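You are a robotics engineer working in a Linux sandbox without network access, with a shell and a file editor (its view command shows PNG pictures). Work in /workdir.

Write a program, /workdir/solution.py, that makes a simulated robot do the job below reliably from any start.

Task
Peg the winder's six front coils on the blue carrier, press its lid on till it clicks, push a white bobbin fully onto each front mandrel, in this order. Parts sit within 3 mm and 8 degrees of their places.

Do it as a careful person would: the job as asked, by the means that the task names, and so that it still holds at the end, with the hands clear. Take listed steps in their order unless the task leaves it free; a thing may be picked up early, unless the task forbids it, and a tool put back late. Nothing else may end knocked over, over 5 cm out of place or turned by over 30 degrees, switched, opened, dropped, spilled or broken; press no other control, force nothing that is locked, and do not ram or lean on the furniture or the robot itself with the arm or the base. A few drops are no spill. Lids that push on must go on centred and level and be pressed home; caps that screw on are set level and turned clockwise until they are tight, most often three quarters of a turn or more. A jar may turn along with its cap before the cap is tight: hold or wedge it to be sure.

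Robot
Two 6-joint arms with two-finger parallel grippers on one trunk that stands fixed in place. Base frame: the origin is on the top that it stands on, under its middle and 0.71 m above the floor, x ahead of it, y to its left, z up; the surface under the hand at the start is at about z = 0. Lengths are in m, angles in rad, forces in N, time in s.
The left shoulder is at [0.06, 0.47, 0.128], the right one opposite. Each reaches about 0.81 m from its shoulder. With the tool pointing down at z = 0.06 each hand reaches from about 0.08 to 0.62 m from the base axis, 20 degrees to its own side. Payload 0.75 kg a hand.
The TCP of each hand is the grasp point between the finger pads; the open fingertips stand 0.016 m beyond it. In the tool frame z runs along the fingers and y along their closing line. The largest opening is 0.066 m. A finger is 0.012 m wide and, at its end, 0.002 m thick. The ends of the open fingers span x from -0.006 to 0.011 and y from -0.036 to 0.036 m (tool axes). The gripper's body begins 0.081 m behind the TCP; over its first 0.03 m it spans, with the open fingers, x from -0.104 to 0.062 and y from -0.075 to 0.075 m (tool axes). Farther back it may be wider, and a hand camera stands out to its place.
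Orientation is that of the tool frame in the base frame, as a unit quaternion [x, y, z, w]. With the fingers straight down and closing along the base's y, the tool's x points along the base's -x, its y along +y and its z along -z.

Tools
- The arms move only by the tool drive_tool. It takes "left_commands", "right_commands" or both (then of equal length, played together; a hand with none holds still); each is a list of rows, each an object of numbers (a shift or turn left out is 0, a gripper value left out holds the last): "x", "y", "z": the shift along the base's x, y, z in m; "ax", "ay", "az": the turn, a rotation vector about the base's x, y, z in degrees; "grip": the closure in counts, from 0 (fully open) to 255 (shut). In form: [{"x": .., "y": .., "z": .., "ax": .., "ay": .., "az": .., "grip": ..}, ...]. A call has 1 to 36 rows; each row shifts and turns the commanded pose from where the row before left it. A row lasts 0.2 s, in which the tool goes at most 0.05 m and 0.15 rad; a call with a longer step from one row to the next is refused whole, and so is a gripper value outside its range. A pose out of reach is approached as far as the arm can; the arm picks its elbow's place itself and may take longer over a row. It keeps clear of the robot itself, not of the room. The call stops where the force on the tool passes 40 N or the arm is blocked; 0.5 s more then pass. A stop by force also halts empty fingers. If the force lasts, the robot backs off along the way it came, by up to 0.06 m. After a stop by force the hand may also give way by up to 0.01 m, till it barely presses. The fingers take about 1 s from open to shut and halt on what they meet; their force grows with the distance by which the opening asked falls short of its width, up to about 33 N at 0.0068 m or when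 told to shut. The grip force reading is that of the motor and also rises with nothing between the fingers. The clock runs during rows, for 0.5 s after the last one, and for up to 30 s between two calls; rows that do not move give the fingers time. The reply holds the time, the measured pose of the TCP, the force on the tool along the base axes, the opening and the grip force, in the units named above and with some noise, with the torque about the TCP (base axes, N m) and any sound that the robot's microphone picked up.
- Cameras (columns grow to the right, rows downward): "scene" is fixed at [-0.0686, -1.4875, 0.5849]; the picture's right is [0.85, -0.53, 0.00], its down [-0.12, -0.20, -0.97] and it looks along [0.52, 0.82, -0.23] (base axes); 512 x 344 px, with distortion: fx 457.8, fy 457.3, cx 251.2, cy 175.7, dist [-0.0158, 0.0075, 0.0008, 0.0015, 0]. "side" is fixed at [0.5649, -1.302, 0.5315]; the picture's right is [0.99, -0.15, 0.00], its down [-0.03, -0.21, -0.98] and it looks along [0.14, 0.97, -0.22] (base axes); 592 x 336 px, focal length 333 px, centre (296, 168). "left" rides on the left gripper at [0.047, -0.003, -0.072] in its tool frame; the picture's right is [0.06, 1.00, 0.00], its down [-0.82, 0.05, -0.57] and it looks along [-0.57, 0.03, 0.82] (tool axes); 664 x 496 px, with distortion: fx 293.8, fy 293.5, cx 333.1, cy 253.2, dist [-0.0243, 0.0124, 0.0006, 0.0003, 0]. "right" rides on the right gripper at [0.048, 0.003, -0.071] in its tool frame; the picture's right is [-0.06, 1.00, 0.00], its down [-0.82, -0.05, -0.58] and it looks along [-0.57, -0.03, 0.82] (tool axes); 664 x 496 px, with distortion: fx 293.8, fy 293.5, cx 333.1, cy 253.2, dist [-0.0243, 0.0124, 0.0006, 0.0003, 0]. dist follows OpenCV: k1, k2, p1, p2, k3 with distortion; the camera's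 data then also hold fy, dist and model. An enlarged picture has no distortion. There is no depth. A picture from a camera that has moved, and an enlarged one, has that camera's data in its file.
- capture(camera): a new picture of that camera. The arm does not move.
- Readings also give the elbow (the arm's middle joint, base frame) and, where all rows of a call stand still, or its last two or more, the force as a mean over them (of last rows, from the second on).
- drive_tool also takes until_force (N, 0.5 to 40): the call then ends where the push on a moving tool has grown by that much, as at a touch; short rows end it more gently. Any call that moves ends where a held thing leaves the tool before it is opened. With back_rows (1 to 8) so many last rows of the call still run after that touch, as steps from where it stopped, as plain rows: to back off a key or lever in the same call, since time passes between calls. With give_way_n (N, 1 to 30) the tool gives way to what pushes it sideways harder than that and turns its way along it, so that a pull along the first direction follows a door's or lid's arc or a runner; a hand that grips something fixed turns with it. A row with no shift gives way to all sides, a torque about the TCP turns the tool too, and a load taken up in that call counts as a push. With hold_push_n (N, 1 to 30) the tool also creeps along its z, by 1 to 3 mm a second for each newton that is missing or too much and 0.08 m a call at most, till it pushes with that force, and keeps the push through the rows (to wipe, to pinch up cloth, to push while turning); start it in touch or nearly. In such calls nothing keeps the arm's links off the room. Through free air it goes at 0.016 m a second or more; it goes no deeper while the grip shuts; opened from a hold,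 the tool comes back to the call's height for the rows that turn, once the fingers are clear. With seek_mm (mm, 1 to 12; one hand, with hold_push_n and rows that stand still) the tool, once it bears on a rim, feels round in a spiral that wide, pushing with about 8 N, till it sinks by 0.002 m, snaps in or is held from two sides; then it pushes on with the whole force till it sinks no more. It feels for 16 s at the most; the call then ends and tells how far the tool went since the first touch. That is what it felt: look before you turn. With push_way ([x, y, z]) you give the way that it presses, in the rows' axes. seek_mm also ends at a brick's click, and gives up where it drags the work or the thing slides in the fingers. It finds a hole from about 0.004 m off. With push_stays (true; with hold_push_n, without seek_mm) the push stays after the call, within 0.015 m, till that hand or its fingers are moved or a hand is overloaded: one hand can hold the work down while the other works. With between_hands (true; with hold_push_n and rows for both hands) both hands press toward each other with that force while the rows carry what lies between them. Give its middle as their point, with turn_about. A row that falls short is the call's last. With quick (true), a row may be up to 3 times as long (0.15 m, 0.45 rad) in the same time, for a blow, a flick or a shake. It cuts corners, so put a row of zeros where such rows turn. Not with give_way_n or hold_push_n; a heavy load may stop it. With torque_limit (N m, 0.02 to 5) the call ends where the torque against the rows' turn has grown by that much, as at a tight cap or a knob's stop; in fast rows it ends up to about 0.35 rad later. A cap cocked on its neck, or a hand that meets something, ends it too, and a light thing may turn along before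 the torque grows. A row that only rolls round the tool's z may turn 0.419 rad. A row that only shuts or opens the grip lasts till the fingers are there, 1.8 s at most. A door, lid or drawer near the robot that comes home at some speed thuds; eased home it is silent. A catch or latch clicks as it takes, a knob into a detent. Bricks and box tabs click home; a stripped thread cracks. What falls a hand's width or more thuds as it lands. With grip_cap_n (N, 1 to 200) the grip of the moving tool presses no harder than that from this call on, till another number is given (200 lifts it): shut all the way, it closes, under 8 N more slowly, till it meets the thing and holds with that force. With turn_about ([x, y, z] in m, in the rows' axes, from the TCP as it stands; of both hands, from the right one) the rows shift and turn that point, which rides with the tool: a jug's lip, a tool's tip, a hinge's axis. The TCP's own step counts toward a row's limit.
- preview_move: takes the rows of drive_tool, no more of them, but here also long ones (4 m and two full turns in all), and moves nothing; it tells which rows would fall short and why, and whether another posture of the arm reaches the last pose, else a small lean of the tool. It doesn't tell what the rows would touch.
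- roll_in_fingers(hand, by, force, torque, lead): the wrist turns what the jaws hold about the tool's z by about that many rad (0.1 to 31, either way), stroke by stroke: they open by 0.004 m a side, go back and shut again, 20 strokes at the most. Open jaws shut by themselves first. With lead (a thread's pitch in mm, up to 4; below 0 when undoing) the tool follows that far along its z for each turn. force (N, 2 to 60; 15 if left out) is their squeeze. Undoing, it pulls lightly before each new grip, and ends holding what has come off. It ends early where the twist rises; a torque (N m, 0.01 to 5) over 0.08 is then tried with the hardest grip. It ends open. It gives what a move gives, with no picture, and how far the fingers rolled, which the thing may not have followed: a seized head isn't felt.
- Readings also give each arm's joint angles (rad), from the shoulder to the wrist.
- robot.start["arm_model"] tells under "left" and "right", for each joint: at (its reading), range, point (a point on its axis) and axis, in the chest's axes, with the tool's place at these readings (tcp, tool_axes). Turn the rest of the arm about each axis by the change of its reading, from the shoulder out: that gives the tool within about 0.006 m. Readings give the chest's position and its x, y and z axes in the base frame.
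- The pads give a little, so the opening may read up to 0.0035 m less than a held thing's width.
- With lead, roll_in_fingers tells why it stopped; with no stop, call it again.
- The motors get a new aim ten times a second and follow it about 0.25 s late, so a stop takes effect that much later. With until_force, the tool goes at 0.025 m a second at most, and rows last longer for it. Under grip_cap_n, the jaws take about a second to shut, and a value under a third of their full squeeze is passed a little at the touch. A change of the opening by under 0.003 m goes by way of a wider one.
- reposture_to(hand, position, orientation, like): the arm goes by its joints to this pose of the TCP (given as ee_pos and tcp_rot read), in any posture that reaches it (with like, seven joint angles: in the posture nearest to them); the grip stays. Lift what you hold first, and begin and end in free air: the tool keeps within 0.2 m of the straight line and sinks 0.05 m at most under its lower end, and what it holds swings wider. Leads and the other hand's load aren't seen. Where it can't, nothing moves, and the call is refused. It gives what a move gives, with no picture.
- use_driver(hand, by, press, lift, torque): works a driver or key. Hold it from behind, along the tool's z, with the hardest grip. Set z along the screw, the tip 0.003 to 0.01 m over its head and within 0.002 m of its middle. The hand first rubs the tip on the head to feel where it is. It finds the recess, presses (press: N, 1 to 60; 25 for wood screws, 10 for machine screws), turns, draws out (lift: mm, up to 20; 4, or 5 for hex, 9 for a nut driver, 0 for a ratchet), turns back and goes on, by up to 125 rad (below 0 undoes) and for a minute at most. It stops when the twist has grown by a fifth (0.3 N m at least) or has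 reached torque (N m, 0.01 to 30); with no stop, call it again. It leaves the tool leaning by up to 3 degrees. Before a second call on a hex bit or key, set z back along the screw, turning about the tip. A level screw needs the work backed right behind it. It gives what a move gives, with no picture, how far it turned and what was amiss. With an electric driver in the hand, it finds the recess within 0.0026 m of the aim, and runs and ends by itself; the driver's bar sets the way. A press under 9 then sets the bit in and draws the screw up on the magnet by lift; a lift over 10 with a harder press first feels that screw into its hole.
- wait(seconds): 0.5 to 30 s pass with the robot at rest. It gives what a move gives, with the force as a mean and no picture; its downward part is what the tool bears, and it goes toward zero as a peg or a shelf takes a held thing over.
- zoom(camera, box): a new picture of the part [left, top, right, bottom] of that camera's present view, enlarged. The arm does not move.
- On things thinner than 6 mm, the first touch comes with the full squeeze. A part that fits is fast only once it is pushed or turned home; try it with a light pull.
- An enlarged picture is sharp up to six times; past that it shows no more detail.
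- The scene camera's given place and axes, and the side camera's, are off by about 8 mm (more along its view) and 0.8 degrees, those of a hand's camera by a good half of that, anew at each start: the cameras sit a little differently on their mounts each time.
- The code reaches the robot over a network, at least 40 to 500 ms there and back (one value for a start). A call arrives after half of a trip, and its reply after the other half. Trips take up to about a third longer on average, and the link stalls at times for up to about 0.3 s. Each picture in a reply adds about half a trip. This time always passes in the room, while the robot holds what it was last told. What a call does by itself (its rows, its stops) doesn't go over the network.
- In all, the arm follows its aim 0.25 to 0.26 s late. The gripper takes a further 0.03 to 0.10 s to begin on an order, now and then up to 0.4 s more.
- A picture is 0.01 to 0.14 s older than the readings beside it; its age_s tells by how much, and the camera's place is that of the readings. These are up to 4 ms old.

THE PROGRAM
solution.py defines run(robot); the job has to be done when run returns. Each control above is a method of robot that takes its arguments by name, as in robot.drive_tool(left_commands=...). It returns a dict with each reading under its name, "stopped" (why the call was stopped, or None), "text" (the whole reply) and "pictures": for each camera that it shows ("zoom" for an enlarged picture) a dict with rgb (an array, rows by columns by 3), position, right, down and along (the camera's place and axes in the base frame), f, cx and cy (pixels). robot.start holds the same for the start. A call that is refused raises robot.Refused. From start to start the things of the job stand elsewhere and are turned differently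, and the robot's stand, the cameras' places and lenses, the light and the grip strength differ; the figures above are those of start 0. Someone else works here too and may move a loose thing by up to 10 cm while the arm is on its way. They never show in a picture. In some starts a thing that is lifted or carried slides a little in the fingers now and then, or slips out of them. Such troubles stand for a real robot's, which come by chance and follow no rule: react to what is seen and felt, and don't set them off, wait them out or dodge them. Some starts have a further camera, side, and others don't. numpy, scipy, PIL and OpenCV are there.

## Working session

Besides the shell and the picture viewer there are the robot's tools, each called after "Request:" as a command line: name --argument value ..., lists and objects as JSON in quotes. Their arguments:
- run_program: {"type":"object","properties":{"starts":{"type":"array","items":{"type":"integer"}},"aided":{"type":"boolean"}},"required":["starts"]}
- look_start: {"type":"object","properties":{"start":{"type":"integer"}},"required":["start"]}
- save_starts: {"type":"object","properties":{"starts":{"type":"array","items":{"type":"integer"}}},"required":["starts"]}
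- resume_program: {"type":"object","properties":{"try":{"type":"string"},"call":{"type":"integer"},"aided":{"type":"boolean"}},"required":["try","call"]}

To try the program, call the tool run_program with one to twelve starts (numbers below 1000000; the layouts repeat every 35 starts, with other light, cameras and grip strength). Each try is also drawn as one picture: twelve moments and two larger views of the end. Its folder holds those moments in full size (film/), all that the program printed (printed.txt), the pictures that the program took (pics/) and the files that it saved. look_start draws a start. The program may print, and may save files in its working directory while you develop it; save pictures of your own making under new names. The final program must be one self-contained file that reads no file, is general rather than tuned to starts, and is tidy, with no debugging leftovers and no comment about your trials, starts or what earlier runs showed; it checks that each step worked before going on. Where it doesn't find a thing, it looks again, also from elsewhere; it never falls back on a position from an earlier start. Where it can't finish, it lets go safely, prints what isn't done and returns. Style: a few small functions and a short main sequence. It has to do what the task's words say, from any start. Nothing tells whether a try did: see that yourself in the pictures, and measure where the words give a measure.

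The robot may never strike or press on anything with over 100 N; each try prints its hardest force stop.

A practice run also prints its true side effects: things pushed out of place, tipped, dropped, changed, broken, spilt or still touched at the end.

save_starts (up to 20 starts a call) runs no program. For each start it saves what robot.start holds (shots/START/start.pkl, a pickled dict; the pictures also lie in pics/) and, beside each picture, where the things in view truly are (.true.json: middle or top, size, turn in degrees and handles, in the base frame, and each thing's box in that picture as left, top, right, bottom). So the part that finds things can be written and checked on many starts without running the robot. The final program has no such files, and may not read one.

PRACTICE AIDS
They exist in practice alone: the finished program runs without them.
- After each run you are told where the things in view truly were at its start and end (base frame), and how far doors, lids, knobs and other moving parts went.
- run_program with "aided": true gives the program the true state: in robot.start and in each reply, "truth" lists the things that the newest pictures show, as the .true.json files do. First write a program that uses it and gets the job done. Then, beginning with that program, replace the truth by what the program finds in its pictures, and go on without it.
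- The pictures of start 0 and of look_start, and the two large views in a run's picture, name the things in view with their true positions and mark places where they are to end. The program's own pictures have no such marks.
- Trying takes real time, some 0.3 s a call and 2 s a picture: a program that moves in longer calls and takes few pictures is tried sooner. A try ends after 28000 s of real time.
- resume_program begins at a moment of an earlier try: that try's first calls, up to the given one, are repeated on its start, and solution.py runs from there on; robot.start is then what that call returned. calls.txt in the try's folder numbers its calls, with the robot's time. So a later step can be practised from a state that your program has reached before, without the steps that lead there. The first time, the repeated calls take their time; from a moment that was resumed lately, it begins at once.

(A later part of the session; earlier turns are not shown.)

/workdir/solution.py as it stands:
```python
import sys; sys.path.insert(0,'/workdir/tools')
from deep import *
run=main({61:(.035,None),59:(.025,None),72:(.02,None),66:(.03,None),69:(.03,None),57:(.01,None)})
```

```bash
cd /workdir && cat src/hand.py src/models.py
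```

```text
from models import *


# ---------------------------------------------------------------- an arm with its gripper and camera

JOINTS = [0, 1, 3, 4, 5, 6]
STIFFNESS = np.array([72, 150, 170, 60, 110, 10])
OFFSET_SPREAD = np.array([0.5, 0.5, 0.5, 1.5, 1.5, 1])
WAIST_TORQUE = 4.3
DOWN, AHEAD = tool(0), tool(90)
TIPS = pose((0.0025, 0, 0.016))
STILL = np.zeros(6)
PECKS = np.array([(0, 0), (0, 0)] + sorted(product((-1, 1, -3, 3), repeat=2), key=np.linalg.norm)) * 1.1 * MM


class Trouble(Exception):
    """A step did not work out."""


def twist(A, B):
    """Shift and turn from A to B, in the base's axes."""
    return np.r_[B[:3, 3] - A[:3, 3], turn_of(B[:3, :3] @ A[:3, :3].T)]


def as_row(step):
    return dict(zip(("x", "y", "z", "ax", "ay", "az"), map(float, np.r_[step[:3], step[3:] / DEG])))


def camera_pose(picture):
    u, _, v = np.linalg.svd(np.c_[picture["right"], picture["down"], picture["along"]])
    return pose(picture["position"], u @ v)


class Hand:
    """Its pose is that of the point between the fingertips; its load is the pose of the held thing from there."""

    def __init__(self, robot, name):
        self.robot, self.name, self.side = robot, name, 1 if name == "left" else -1
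        self.model = robot.start["arm_model"][name]
        self.lean, self.slack, self.heard = np.eye(3), STILL, ""
        self.holds, self.load, self.leans_seen = None, None, np.zeros((0, 7))
        self.note(robot.start)
        self.mount = inv(self.tcp) @ camera_pose(robot.start["pictures"][name])
        self.eye = inv(TIPS) @ self.mount

    def note(self, reply):
        value = lambda key: np.array(reply[f"{self.name}_{key}"], float)
        self.tcp = pose(value("ee_pos"), Rotation.from_quat(value("tcp_rot")).as_matrix())
        self.angles, self.force = value("joint angles")[JOINTS], value("wrist_force")
        self.width, self.stopped = float(value("width")), reply["stopped"]
        self.heard += reply["text"]

    @property
    def pose(self):
        read = self.tcp @ TIPS
        return pose(read[:3, 3], self.lean @ read[:3, :3])

    @property
    def camera(self):
        return self.pose @ self.eye

    @property
    def held(self):
        return self.pose @ self.load

    def tcp_for(self, target):
        return pose(target[:3, 3], self.lean.T @ target[:3, :3]) @ inv(TIPS)

    def kinematics(self, angles):
        """The TCP's pose at these joint angles, and the Jacobian."""
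        T, axes = np.eye(4), []
        for k, angle in zip(JOINTS, angles):
            point, axis = apply(T, self.model["point"][k]), T[:3, :3] @ unit(np.array(self.model["axis"][k]))
            rot = turn(axis * (angle - self.model["at"][k]))
            T = pose(point - rot @ point, rot) @ T
            axes.append((point, axis))
        T = T @ pose(self.model["tcp"])
        return T, np.array([np.r_[np.cross(axis, T[:3, 3] - point), axis] for point, axis in axes]).T

    def reaches(self, target):
        rows = [as_row(twist(self.tcp, self.tcp_for(target)))]
        return "fall short" not in self.robot.preview_move(**{f"{self.name}_commands": rows})["text"]

    def drive(self, steps, grip=None, **options):
        rows = [as_row(step) for step in steps]
        if grip is not None:
            rows[0]["grip"] = float(np.clip(255 * (1 - grip / 0.066), 0, 255))
        self.note(self.robot.drive_tool(**{f"{self.name}_commands": rows}, **options))
        if self.stopped:
            self.slack = STILL

    def grip(self, width):
        self.drive([STILL], grip=width)

    def move(self, ways, stride, **options):
        """Straight moves, one after the other. Joints that turn back are led through their friction's dead band."""
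        steps, angles = [], self.angles
        for way in ways:
            count = int(max(np.linalg.norm(way[:3]) / stride, np.linalg.norm(way[3:]) / 0.11)) + 1
            for _ in range(count):
                J = self.kinematics(angles)[1]
                change, band = in_joints(J, way / count), dead_band(J)
                lead = J @ (band * (np.clip(self.slack + change * count / 3e-3, -1, 1) - self.slack))
                lead /= max(1, np.linalg.norm(lead[:3]) / 0.018, np.linalg.norm(lead[3:]) / 0.038)
                self.slack = self.slack + in_joints(J, lead) / band
                steps.append(way / count + lead)
                angles = angles + change
        for first in range(0, len(steps), 36):
            self.drive(steps[first:first + 36], **options)
            if self.stopped:
                break

    def travel(self, *targets, stride=0.03, **options):
        stops = [self.tcp] + [self.tcp_for(target) for target in targets]
        self.move([twist(a, b) for a, b in zip(stops, stops[1:])], stride, **options)
        if self.stopped or np.linalg.norm(twist(self.tcp, stops[-1])[:3]) > 0.035:
            raise Trouble(f"the {self.name} hand did not get where it was sent")

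    def push(self, way, stride=0.002, **options):
        """Shift the command. Returns how far the hand followed."""
        start = self.tcp[:3, 3]
        self.move([np.r_[way, 0, 0, 0]], stride, **options)
        return (self.tcp[:3, 3] - start) @ unit(way)

    def approach(self, target, axis, within=0.7 * MM, tries=6):
        """Run up to the target along the axis till the reading is on it, so that no joint has to turn back later."""
        J = self.kinematics(self.angles)[1]
        joints = in_joints(J, np.r_[axis * 0.008, 0, 0, 0])
        run = J @ (np.sign(joints) * np.maximum(np.abs(joints), 0.008))
        run[:3] += axis * max(0.008 - run[:3] @ axis, 0)
        for k in range(tries):
            way = twist(self.tcp, self.tcp_for(target)) * (1 if k < 2 else 0.7)
            self.move([way - run, STILL] + [run / 4] * 4, 0.02)
            miss = twist(self.pose, target)
            beside = np.linalg.norm(np.cross(miss[:3], axis))
            if beside < within and abs(miss[:3] @ axis) < 1.5 * MM and np.linalg.norm(miss[3:]) < 1.2 * DEG:
                break

    def enter(self, seat, tip, depth):
        """Feel the held part onto a pin whose tip it meets that far before its seat; push it on gently by the depth."""
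        axis, enough = seat[:3, 2], 0.47 * depth
        for x, y in PECKS:
            self.approach(shifted(seat, x, y, -tip - 0.0035) @ inv(self.load), axis)
            self.push(axis * (0.0035 + depth), until_force=5)
            went = gap(seat, self.held)[2] + tip
            if went > enough:
                return
            enough = min(enough, went + 0.4 * depth)
        raise Trouble(f"a {self.holds.name} did not find its pin")

    def spring(self, force):
        """How far the command must lead the soft arm to press with that force. The weak waist is spared."""
        here, J = self.kinematics(self.angles)
        waist = J[:3, 0] @ force
        force = force + EY * (np.clip(waist, -WAIST_TORQUE, WAIST_TORQUE) - waist) / J[1, 0]
        return twist(here, self.kinematics(self.angles + J[:3].T @ force / STIFFNESS)[0])

    def slide(self, axis, length, force, most):
        """Force a tight thing along the axis, by that length or till the most force fails. Returns how far it went."""
        start, lead, sent = self.tcp[:3, 3], self.spring(force), 0.002
        done = lambda: (self.tcp[:3, 3] - start) @ axis
        self.push(axis * sent)
        self.drive([lead / 4] * 4 + [STILL])
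        limit = most
        while done() < length and sent < length + 0.03 and -self.force @ axis < limit and not self.stopped:
            sent += 0.002
            limit = most + 6 * (self.push(axis * 0.002) > 0.6 * MM)
        went = done()
        if not self.stopped:
            self.drive([(np.r_[axis * (went - sent), 0, 0, 0] - lead) / 4] * 4 + [STILL])
        return went

    def view(self, middle=None, span=0.0):
        """A picture of the hand's camera; with a middle, enlarged to about that span (m) around it."""
        if middle is None:
            picture = self.robot.capture(camera=self.name)["pictures"][self.name]
        else:
            lens, seen = self.robot.start["pictures"][self.name], apply(inv(self.camera), middle)
            size = np.array(lens["rgb"].shape[1::-1])
            half = size / 2 * np.clip(span * lens["f"] / seen[2] / size[1], 0.17, 0.95)
            spot = np.clip(seen[:2] / seen[2] * lens["f"] + (lens["cx"], lens["cy"]), half, size - half)
            box = [int(v) for v in np.r_[spot - half, spot + half]]
            picture = self.robot.zoom(camera=self.name, box=box)["pictures"]["zoom"]
        self.tcp = camera_pose(picture) @ inv(self.mount)
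        view = View(picture)
        view.blockers = [(finger_blocks(self.width), inv(self.eye))]
        return view

    def find_fingers(self):
        """Learn where the camera sits, as seen from the fingertips. Returns the share of their edges that showed."""
        view, shape, guess = self.view(self.pose[:3, 3], 0.065), finger_shape(self.width), inv(self.eye)
        view.blockers = []
        guesses = [pose(guess[:3, 3] * k, guess[:3, :3]) for k in np.arange(0.86, 1.15, 0.015)]
        fits = [view.fit(shape, T, np.r_[[0.01] * 3, [0.004] * 3]) for T in view.search(shape, guesses, 0.015)]
        T, share = max(fits, key=lambda fit: fit[1])
        self.eye = inv(T)
        return share

    def locate(self, view, shape, guess, radius, spins):
        """The pose of a shape near its guessed pose, and the share of its edges that showed."""
        T = inv(self.camera) @ guess
        steps = int(min(radius / T[2, 3], 0.3) / 0.04)
        guesses = [spun(pose(T[:3, 3] * (1 + 0.04 * k), T[:3, :3]), a * DEG)
                   for k in range(-steps, steps + 1) for a in spins]
        doubt = np.r_[[0.01] * 3, [3 * DEG] * 2, 5 * DEG]
        fits = [view.fit(shape, T, doubt) for T in view.search(shape, guesses, radius, shrink=3)]
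        T, share = max(fits, key=lambda fit: fit[1], default=(T, 0))
        while 0.5 < share < 0.9:
            fits = [view.fit(shape, T @ tipped(*tilts), doubt) for tilts in ((0, 0), (6, 0), (-6, 0), (0, 6), (0, -6))]
            better = max(fits, key=lambda fit: fit[1])
            if better[1] < share + 0.06:
                break
            T, share = better
        return self.camera @ T, share

    def look(self, kind, guess, radius, spins=(0,), least=None):
        """The pose of a thing within the radius of its guessed pose."""
        view = self.view(guess[:3, 3], kind.span + 2 * radius)
        if self.holds not in (None, kind):
            view.blockers.append((self.holds.shape, inv(self.eye) @ self.load))
        found, share = self.locate(view, kind.shape, guess, radius, spins)
        if share < (least or kind.least):
            raise Trouble(f"the {kind.name} was not seen where it was expected")
        return found

    def level(self, seen, axes=None):
        """Correct the hand's lean so that the seen thing stands upright, or gets these axes. Returns its pose."""
        fix = turn(np.cross(seen[:3, 2], -EZ)) if axes is None else axes @ seen[:3, :3].T
        self.lean, tips = fix @ self.lean, self.pose[:3, 3]
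        rows = np.c_[self.kinematics(self.angles)[1][3:], turn_of(self.lean)]
        self.leans_seen = np.vstack([self.leans_seen, rows[:2] if axes is None else rows])
        return pose(tips - fix @ tips, fix) @ seen

    def guess_lean(self):
        """Take the lean for this posture from the joint offsets that best explain all leans seen so far."""
        rows, leans = self.leans_seen[:, :6], self.leans_seen[:, 6]
        offsets = np.linalg.solve(rows.T @ rows + np.diag(OFFSET_SPREAD ** -2), rows.T @ leans)
        self.lean = turn(self.kinematics(self.angles)[1][3:] @ offsets)

    def home_in(self, kind, thing, stance, spins=(-4, 0, 4)):
        """Look at a thing from a stance before it, till it is seen just where it is expected. Returns its pose."""
        for _ in range(4):
            self.travel(stance(thing))
            seen = self.look(kind, thing, 0.02, spins)
            change, thing = gap(thing, seen), self.level(seen, AHEAD if thing[0, 2] > 0.9 else None)
            if np.linalg.norm(change[:3]) < 0.008 and np.linalg.norm(change[3:5]) < 3 * DEG:
                return thing
        raise Trouble(f"the {kind.name} was not seen clearly")


def in_joints(J, step):
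    return np.linalg.solve(J.T @ J + 1e-5 * np.eye(6), J.T @ step)


def dead_band(J):
    """How far each joint trails its command. The shoulder's friction grows with the arm's reach."""
    lever = abs(J[2, 1] - 0.12 * np.cross(J[3:, 1], J[3:, 5])[2])
    return np.array([4.7, 28 * lever + 0.1, 8.5, 3, 2.7, 5.5]) * 1e-3
from geo import *


# ---------------------------------------------------------------- the things
# Each has its origin amid its top or outer face, z into it and y along its length.

def part_shape(piece=3.1):
    """A coil or bobbin."""
    face = rounded(11.85, 12.85, 8.4, 0)
    shape = Shape(piece).ring(face).solid(face, face + EZ).ring(face + 17.8 * EZ)
    return shape.ring(rect(5.3, 11.75, -0.06)).ring(rect(4.15, 4.15, -0.06)).solid(rect(5, 5, 1), rect(5, 5, 17.8))


def carrier_shape(coils):
    """With coils on so many pegs. Its origin is level with their tops."""
    shape = Shape(5).ring(rect(44.3, 70.3, 25.7)).ring(rect(45, 71, 29.5)).solid(rect(45, 71, 30), rect(44.5, 70.5, 25.7))
    deck = rect(39.8, 65.6, 25), rect(39.8, 65.6, 22), rect(38.3, 64, 19)
    shape.ring(deck[0]).ring(deck[1]).ring(deck[2]).solid(*deck)
    for x, y in PEGS[:coils]:
        shape.add(part_shape(4.5), (x, y, 0))
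    for x, y in PEGS[coils:]:
        neck, tip = rect(3.7, 3.7, 6.5, x, y), rect(2.45, 2.45, 4, x, y)
        shape.block(rect(3.7, 3.7, 19, x, y), neck).ring(tip).solid(neck, tip)
    return shape


def mandrel_shape():
    """A bare mandrel on its holder, in the axes of a part that sits on it."""
    tip, neck, foot = rect(2.65, 2.65, 1), rect(3.93, 3.93, 3.5), rect(3.93, 3.93, 19)
    return Shape(2.5).ring(rect(11.8, 11.8, 19.3)).ring(tip).ring(neck).lines(neck, foot).solid(tip, neck, foot)


def handle_shape():
    """The lid's blue handle."""
    return Shape(2.5).block(rect(6.3, 22, 0), rect(6.3, 22, 15.8))


def finger_shape(width):
    """The edges of both fingers: origin between their tips, in the tool's axes."""
    shape = Shape(3)
    for side in np.array([(1, 1, 1), (1, -1, 1)]):
        half = width / MM / 2 - 0.12
        near, far, outer = np.array([(4.78, half, 0), (-4.78, half, 0), (4.78, half + 2.8, 0)])
        shape.lines(np.array([near, far, outer]) * side,
                    np.array([far, far + (-8.8, 2.4, -25), outer + (5.35, 9.7, -25)]) * side)
    return shape


def finger_blocks(width):
    """The room that the fingers take up."""
    shape = Shape(3)
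    for side in np.array([(1, 1, 1), (1, -1, 1)]):
        half = width / MM / 2
        shape.solid(rect(4.8, 1.4, 0, 0, half + 1.4) * side, rect(22, 11, -50, 0, half + 12) * side)
    return shape


def blue(r, g, b):
    return (b > 1.3 * g + 8) & (b > 1.6 * r)


def white(r, g, b):
    """Patches where a disc of a part's size is lighter than the ring round it."""
    light = cv2.blur(np.minimum(r, b), (2, 2))
    ways = np.array([(np.cos(a), np.sin(a)) for a in np.arange(12) * np.pi / 6])
    ring = lambda radius: [np.roll(light, way, (0, 1)) for way in np.rint(ways * radius).astype(int)]
    score = np.percentile(ring(4.3), 25, axis=0) / (np.percentile(ring(8.5), 70, axis=0) + 10)
    peaks = (score > 1.05) & (score == cv2.dilate(score, np.ones((13, 13))))
    return cv2.dilate(peaks.astype(np.uint8), np.ones((11, 11)))


def black(r, g, b):
    light = r + g + b
    return light < 0.45 * cv2.morphologyEx(light, cv2.MORPH_CLOSE, np.ones((20, 20)))


def green(r, g, b):
    return (g > 1.7 * r + 10) & (g > 0.9 * b)


# span: of a picture of it; least: the share of its edges that must show in it; width, depth: of the grip on it;
# height: as it stands on the table; colour, outline: of a patch that it shows at each of these levels
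Kind = namedtuple("Kind", "name shape span least width depth height colour outline levels", defaults=[None] * 6)
PEGS = [(x, y) for y in (44, 0, -44) for x in (-21, 21)]
PART = part_shape()
COIL = Kind("coil", PART, 0.035, 0.55, 0.026, 0.015, 0.019, black, (0.026, 0.028), [0.019])
BOBBIN = Kind("bobbin", PART, 0.035, 0.55, 0.026, 0.0135, 0.025, white, (0.026, 0.028), [0.025])
CARRIERS = [Kind("carrier", carrier_shape(coils), 0.11, 0.53, 0.0074, 0.011, 0.03, blue, (0.09, 0.14), [0.011])
            for coils in range(7)]
LID = Kind("lid", handle_shape(), 0.06, 0.72, 0.044, 0.011, 0.047, blue, (0.013, 0.044), [0.033, 0.047])
MANDREL = Kind("mandrel", mandrel_shape(), 0.04, 0.55)
```

```bash
cd /workdir && cat src/geo.py; cat /tmp/solution_dev.py; cat tools/build.py
```

```text
from collections import namedtuple
from contextlib import suppress
from itertools import product
from types import SimpleNamespace

import cv2
import numpy as np
from scipy.ndimage import gaussian_filter1d
from scipy.spatial import ConvexHull
from scipy.spatial.transform import Rotation

MM = 1e-3
DEG = np.pi / 180
EX, EY, EZ = np.eye(3)


# ---------------------------------------------------------------- poses (4 x 4 matrices)

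def pose(at=(0, 0, 0), rot=np.eye(3)):
    T = np.eye(4)
    T[:3, :3], T[:3, 3] = rot, at
    return T


def turn(vector):
    return Rotation.from_rotvec(vector).as_matrix()


def turn_of(rot):
    return Rotation.from_matrix(rot).as_rotvec()


def inv(T):
    return pose(-T[:3, :3].T @ T[:3, 3], T[:3, :3].T)


def apply(T, points):
    return np.asarray(points) @ T[:3, :3].T + T[:3, 3]


def unit(v):
    return v / (np.linalg.norm(v, axis=-1, keepdims=True) + 1e-12)


def shifted(T, x=0.0, y=0.0, z=0.0):
    """T moved along its own axes."""
    return T @ pose((x, y, z))


def spun(T, angle):
    """T turned about its own z."""
    return T @ pose(rot=turn(EZ * angle))


def tool(tilt, yaw=0.0):
    """The axes of a tool that is tilted forward from straight down, and then turned about the vertical (degrees)."""
    return turn(EZ * yaw * DEG) @ turn(EY * (180 - tilt) * DEG)


def tipped(about_y, about_x=0):
    return pose(rot=turn(np.array([about_x, about_y, 0]) * DEG))


def gap(A, B):
    """Shift and turn from A to B, in A's axes."""
    D = inv(A) @ B
    return np.r_[D[:3, 3], turn_of(D[:3, :3])]


# ---------------------------------------------------------------- wire models of the things (mm)

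def rect(half_x, half_y, z, x=0.0, y=0.0):
    return np.array([(x + i * half_x, y + j * half_y, z) for i, j in ((1, 1), (-1, 1), (-1, -1), (1, -1))], float)


def rounded(half_x, half_y, radius, z):
    corners = rect(half_x - radius, half_y - radius, z)
    return np.array([c + radius * np.array([np.cos(a), np.sin(a), 0]) for k, c in enumerate(corners)
                     for a in np.pi / 2 * (k + np.linspace(0, 1, 5))])


class Shape:
    """Short straight edge pieces, and convex solids that may hide them."""

    def __init__(self, piece):
        self.piece, self.ends, self.solids = piece, np.zeros((0, 2, 3)), []

    def lines(self, starts, stops):
        for a, b in zip(np.asarray(starts, float), np.asarray(stops, float)):
            marks = np.linspace(a, b, int(np.linalg.norm(b - a) / self.piece) + 2) * MM
            self.ends = np.concatenate([self.ends, np.stack([marks[:-1], marks[1:]], 1)])
        return self

    def ring(self, points):
        return self.lines(points, np.roll(points, -1, 0))

    def solid(self, *rings):
        self.solids.append(np.unique(ConvexHull(np.vstack(rings) * MM).equations.round(8), axis=0))
        return self

    def block(self, low, high):
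        return self.ring(low).ring(high).lines(low, high).solid(low, high)

    def add(self, other, at):
        at = np.array(at) * MM
        self.ends = np.concatenate([self.ends, other.ends + at])
        self.solids += [np.c_[planes[:, :3], planes[:, 3] - planes[:, :3] @ at] for planes in other.solids]
        return self

    def hides(self, eye, points, grow=-0.05 * MM):
        """Which of the points can't be seen from the eye (both in the shape's axes)."""
        hidden = np.zeros(len(points), bool)
        for planes in self.solids:
            slope = (points - eye) @ planes[:, :3].T
            with np.errstate(divide="ignore", invalid="ignore"):
                t = (grow - planes[:, 3] - planes[:, :3] @ eye) / slope
            enter = np.where(slope < 0, t, 0).max(1)
            hidden |= enter < np.where(slope >= 0, t, 1).min(1).clip(max=1)
        return hidden


# ---------------------------------------------------------------- pictures and model fitting

class View:
    """A picture without distortion. Poses given to it are in the camera's axes."""

    def __init__(self, picture):
        self.f, self.centre = picture["f"], np.array([picture["cx"], picture["cy"]])
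        self.rgb = np.ascontiguousarray(picture["rgb"])
        self.size = np.array(self.rgb.shape[1::-1])
        if "dist" in picture:
            lens = np.array([[self.f, 0, self.centre[0]], [0, self.f, self.centre[1]], [0, 0, 1]])
            given = lens * [[1, 1, 1], [1, picture["fy"] / self.f, 1], [1, 1, 1]]
            maps = cv2.initUndistortRectifyMap(given, np.array(picture["dist"], float), None, lens,
                                               tuple(self.size), cv2.CV_32FC1)
            self.rgb = cv2.remap(self.rgb, *maps, cv2.INTER_CUBIC, borderMode=cv2.BORDER_REPLICATE)
        self.tone = np.sqrt(self.rgb.astype(np.float32) + 8)
        self.blockers = []

    def pixels(self, points):
        return points[..., :2] / np.maximum(points[..., 2:], 1e-3) * self.f + self.centre

    def rays(self, pixels):
        flat = (np.asarray(pixels, float) - self.centre) / self.f
        return np.concatenate([flat, np.ones(flat.shape[:-1] + (1,))], -1)

    def visible(self, shape, T):
        """The shape's edge pieces that show when it lies at T."""
        middle = shape.ends.mean(1)
        seen = apply(T, middle)
        ends = self.pixels(apply(T, shape.ends))
        keep = (seen[:, 2] > 0.01) & ((ends > 5) & (ends < self.size - 6)).all((1, 2))
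        keep &= np.linalg.norm(ends[:, 1] - ends[:, 0], axis=1) > 1
        keep &= ~shape.hides(inv(T)[:3, 3], middle)
        for other, place in self.blockers:
            keep &= ~other.hides(inv(place)[:3, 3], apply(inv(place), seen), grow=1.2 * MM)
        return shape.ends[keep]

    def edges(self, ends, reach):
        """For each piece (pixels): its normal, and how far along it the best edge lies, and how clear it is."""
        middle, half = ends.mean(1), (ends[:, 1] - ends[:, 0]) / 2
        normal = unit(half[:, ::-1] * [1, -1])
        steps = np.arange(-int(reach) - 4, int(reach) + 4.1, 0.5)
        grid = (middle[:, None, None] + normal[:, None, None] * steps[:, None, None]
                + half[:, None, None] * np.linspace(-0.8, 0.8, 7)[:, None]).astype(np.float32)
        strip = cv2.remap(self.tone, grid.reshape(len(ends), -1, 2), None, cv2.INTER_LINEAR,
                          borderMode=cv2.BORDER_REPLICATE).reshape(len(ends), len(steps), 7, 3).mean(2)
        slope = 2 * np.linalg.norm(gaussian_filter1d(strip, 1.8, axis=1, order=1), axis=2)
        left, mid, right = slope[:, :-2], slope[:, 1:-1], slope[:, 2:]
        place = steps[1:-1] + 0.25 * (left - right) / np.minimum(left - 2 * mid + right, -1e-6)
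        clear = np.where((mid > left) & (mid >= right), mid ** 2 / (mid ** 2 + 0.25 ** 2), 0)
        pick = np.arange(len(ends)), (clear * np.sqrt(mid) / (1 + (2 * steps[1:-1] / reach) ** 4)).argmax(1)
        return normal, np.where(clear[pick] > 0, place[pick], 0), clear[pick]

    def fit(self, shape, T, doubt, prior=None, reaches=(8, 6, 4, 3, 2, 2)):
        """Pull the shape onto the picture's edges. doubt: spread of shift and turn about the prior.

        Returns the pose and the share of the visible edges that were found."""
        prior = T if prior is None else prior
        share = 0.0
        for reach in reaches:
            ends = self.visible(shape, T)
            if len(ends) < 8:
                return T, 0.0
            points = ends.mean(1)
            normal, offset, clear = self.edges(self.pixels(apply(T, ends)), reach)
            target = self.pixels(apply(T, points)) + normal * offset[:, None]
            for _ in range(4):
                seen = apply(T, points)
                miss = ((target - self.pixels(seen)) * normal).sum(1)
                pull = np.c_[normal, -(normal * seen[:, :2]).sum(1) / seen[:, 2]] * self.f / seen[:, 2:] @ T[:3, :3]
                rows = np.c_[pull, np.cross(points, pull)]
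                weight = clear / (1 + (3 * miss / reach) ** 2) / (0.5 + reach / 4) ** 2
                step = np.linalg.solve((rows.T * weight) @ rows + np.diag(doubt ** -2.0),
                                       rows.T @ (weight * miss) + gap(T, prior) / doubt ** 2)
                T = T @ pose(step[:3], turn(step[3:]))
            share = np.mean((clear > 0.4) & (np.abs(miss) < 1.3))
        return T, share

    def edge_maps(self, shrink):
        """How clear an edge runs through each pixel, for eight directions of its normal."""
        small = cv2.GaussianBlur(cv2.resize(self.tone, None, fx=1 / shrink, fy=1 / shrink,
                                            interpolation=cv2.INTER_AREA), (0, 0), 0.7)
        gx, gy = (cv2.Sobel(small, cv2.CV_32F, i, 1 - i, scale=1 / 8) for i in (1, 0))
        across = [np.linalg.norm(gx * np.cos(a) + gy * np.sin(a), axis=2) for a in np.arange(8) * np.pi / 8]
        maps = []
        for k in range(8):
            strength = np.maximum(across[k] - 1.5 * across[k - 4], 0)
            strength = (strength / (strength + 0.25)).astype(np.float32)
            maps.append(cv2.GaussianBlur(strength, (0, 0), 0.6) - cv2.GaussianBlur(strength, (0, 0), 4))
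        return maps

    def search(self, shape, guesses, radius, shrink=2, keep=4):
        """Slide each guess over the picture, by up to radius (m). Returns the best poses, best first."""
        far = int(radius * self.f / guesses[0][2, 3] / shrink) + 1
        maps = [np.pad(m, far + 1) for m in self.edge_maps(shrink)]
        found = []
        for T in guesses:
            ends = self.pixels(apply(T, self.visible(shape, T)))
            if len(ends) < 8:
                continue
            run = ends[:, 1] - ends[:, 0]
            ways = np.rint(np.arctan2(-run[:, 0], run[:, 1]) * 8 / np.pi).astype(int) % 8
            spots = np.rint((ends.mean(1) + 0.5) / shrink - 0.5).astype(int) + 1
            score = sum(maps[k][v:v + 2 * far + 1, u:u + 2 * far + 1] for k, (u, v) in zip(ways, spots)) / len(ends)
            v, u = np.unravel_index(score.argmax(), score.shape)
            slide = np.array([u - far, v - far, 0]) * shrink * T[2, 3] / self.f
            found.append((score.max(), pose(slide) @ T))
        return [T for _, T in sorted(found, key=lambda item: -item[0])[:keep]]
import sys; sys.path.insert(0,'/workdir/tools')
from dbg import *
run=dev(J.run)
import re
head='"""Peg the winder\'s six front coils on the carrier, press its lid on, and push a bobbin onto each mandrel."""\n'
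parts=[open(f'/workdir/src/{n}.py').read() for n in ('geo','models','hand','job')]
parts=[re.sub(r'^from (geo|models|hand) import \*\n+','',p) for p in parts]
open('/workdir/solution.py','w').write(head+'\n\n'.join(p.rstrip('\n')+'\n' for p in parts))
```

```bash
cd /workdir && cp -r src old/src_ctx10a && cp /tmp/solution_dev.py solution.py && cp /tmp/solution_dev.py tools/solution_dev.py && cat tools/dbg.py && cat tools/tr.sh
```

```text
"""dev only: hooks that log looks and steps"""
from rec import *
import hand as H, job as J, functools
from job import *
S={'k':0,'R':None,'depth':0}
def say(*a): print('  '*S['depth']+' '.join(str(x) for x in a))
_loc=H.Hand.locate
def locate(self,view,shape,guess,radius,spins):
    T,sh=_loc(self,view,shape,guess,radius,spins); S['k']+=1
    name=[k.name for k in (COIL,*CARRIERS,LID,MANDREL) if k.shape is shape]; name=name[0] if name else 'x'
    keep('v%03d'%S['k'],draw(view,shape,inv(self.camera)@T))
    S['R'].log[-1].update(view=S['k'],kind_=name,camera=self.camera,found=T,guess=guess,share=sh,eye=self.eye,width=self.width,load=self.load if self.holds else None,hand=self.name)
    say('look v%03d'%S['k'],name,'sh %.2f'%sh,mmdeg(gap(guess,T)),'at',T[:3,3]*1e3)
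    return T,sh
H.Hand.locate=locate
def wrap(mod,name):
    f=getattr(mod,name)
    @functools.wraps(f)
    def g(*a,**k):
        R=S['R']; old=R.tag; R.tag=name; n=R.n
        if name not in QUIET: say('>',name,a[0].name[0] if a and hasattr(a[0],'name') else '',*[x.name for x in a[1:] if isinstance(x,Kind)],'call',n)
        S['depth']+=1
        try:
            r=f(*a,**k)
            if name in('slide','find_fingers'): say(name,'-> %.4f'%r)
            if name=='enter': say('entered',mmdeg(gap(a[1],a[0].held)))
            if name=='approach': say('approach',R.n-n,'calls, miss',mmdeg(gap(a[1],a[0].pose)))
            if name=='sightings': say('sightings',[tuple(int(v*1e3) for v in T[:2,3]) for T in r])
            if name=='tray_edge': say('tray %.3f'%r)
            if name=='lean_for': say('lean',int(round(-turn_of(r[:3,:3])[1]/DEG)))
            if name=='part_on' and r is not None: say('part on',mmdeg(gap(a[1].pose,r)))
            if name=='regard_load': say('load',mmdeg(gap(np.eye(4),a[0].load)))
            return r
        except Trouble as e:
            if not hasattr(e,'told'): e.told=1; say('!! TROUBLE at',R.n,'in',name,':',e,'|',(a[0].stopped or '')[20:70])
            raise
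        finally: S['depth']-=1; R.tag=old
    setattr(mod,name,g); globals()[name]=g
QUIET={'tray_edge','part_on','find_carrier','reach_carrier','pick_out','approach','sightings','lean_for','regard_load','find_fingers','hover','face','slide','touch_down','lift','let_go','rest'}
import inspect
for n,f in list(vars(J).items()):
    if inspect.isfunction(f) and f.__module__=='job' and list(inspect.signature(f).parameters)[:1] in (['hand'],['job'],['self']) and n not in('handy','top_view'): wrap(J,n)
wrap(J,'attempt') if 0 else None
for n in('approach','slide','find_fingers','enter'): wrap(H.Hand,n)
def dev(main):
    def run(robot):
        R=S['R']=Rec(robot); out=sys.stdout; sys.stdout=open('log.txt','w',buffering=1)
        try: main(R)
        except Exception: traceback.print_exc(file=sys.stdout)
        finally: sys.stdout=out
        R.save()
    return run
#!/bin/bash
# troubles per run
for d in /workdir/runs/$1_start*; do echo "== $(basename $d) grip $(grep -m1 ' lift ' $d/log.txt | awk '{for(i=1;i<=NF;i++) if($i=="w") print $(i+2)}') $(grep -E '^[0-9]+ ' $d/log.txt | tail -1 | awk '{print $1}') calls"; grep -E "TROUBLE|Error|^Stopped|thud|left the tool" $d/log.txt | sed 's/^ *//; s/!! TROUBLE //; s/| .*hand): /| /; s/ where it was expected//' | cut -c1-${2:-110} | head -${3:-8}; done
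```

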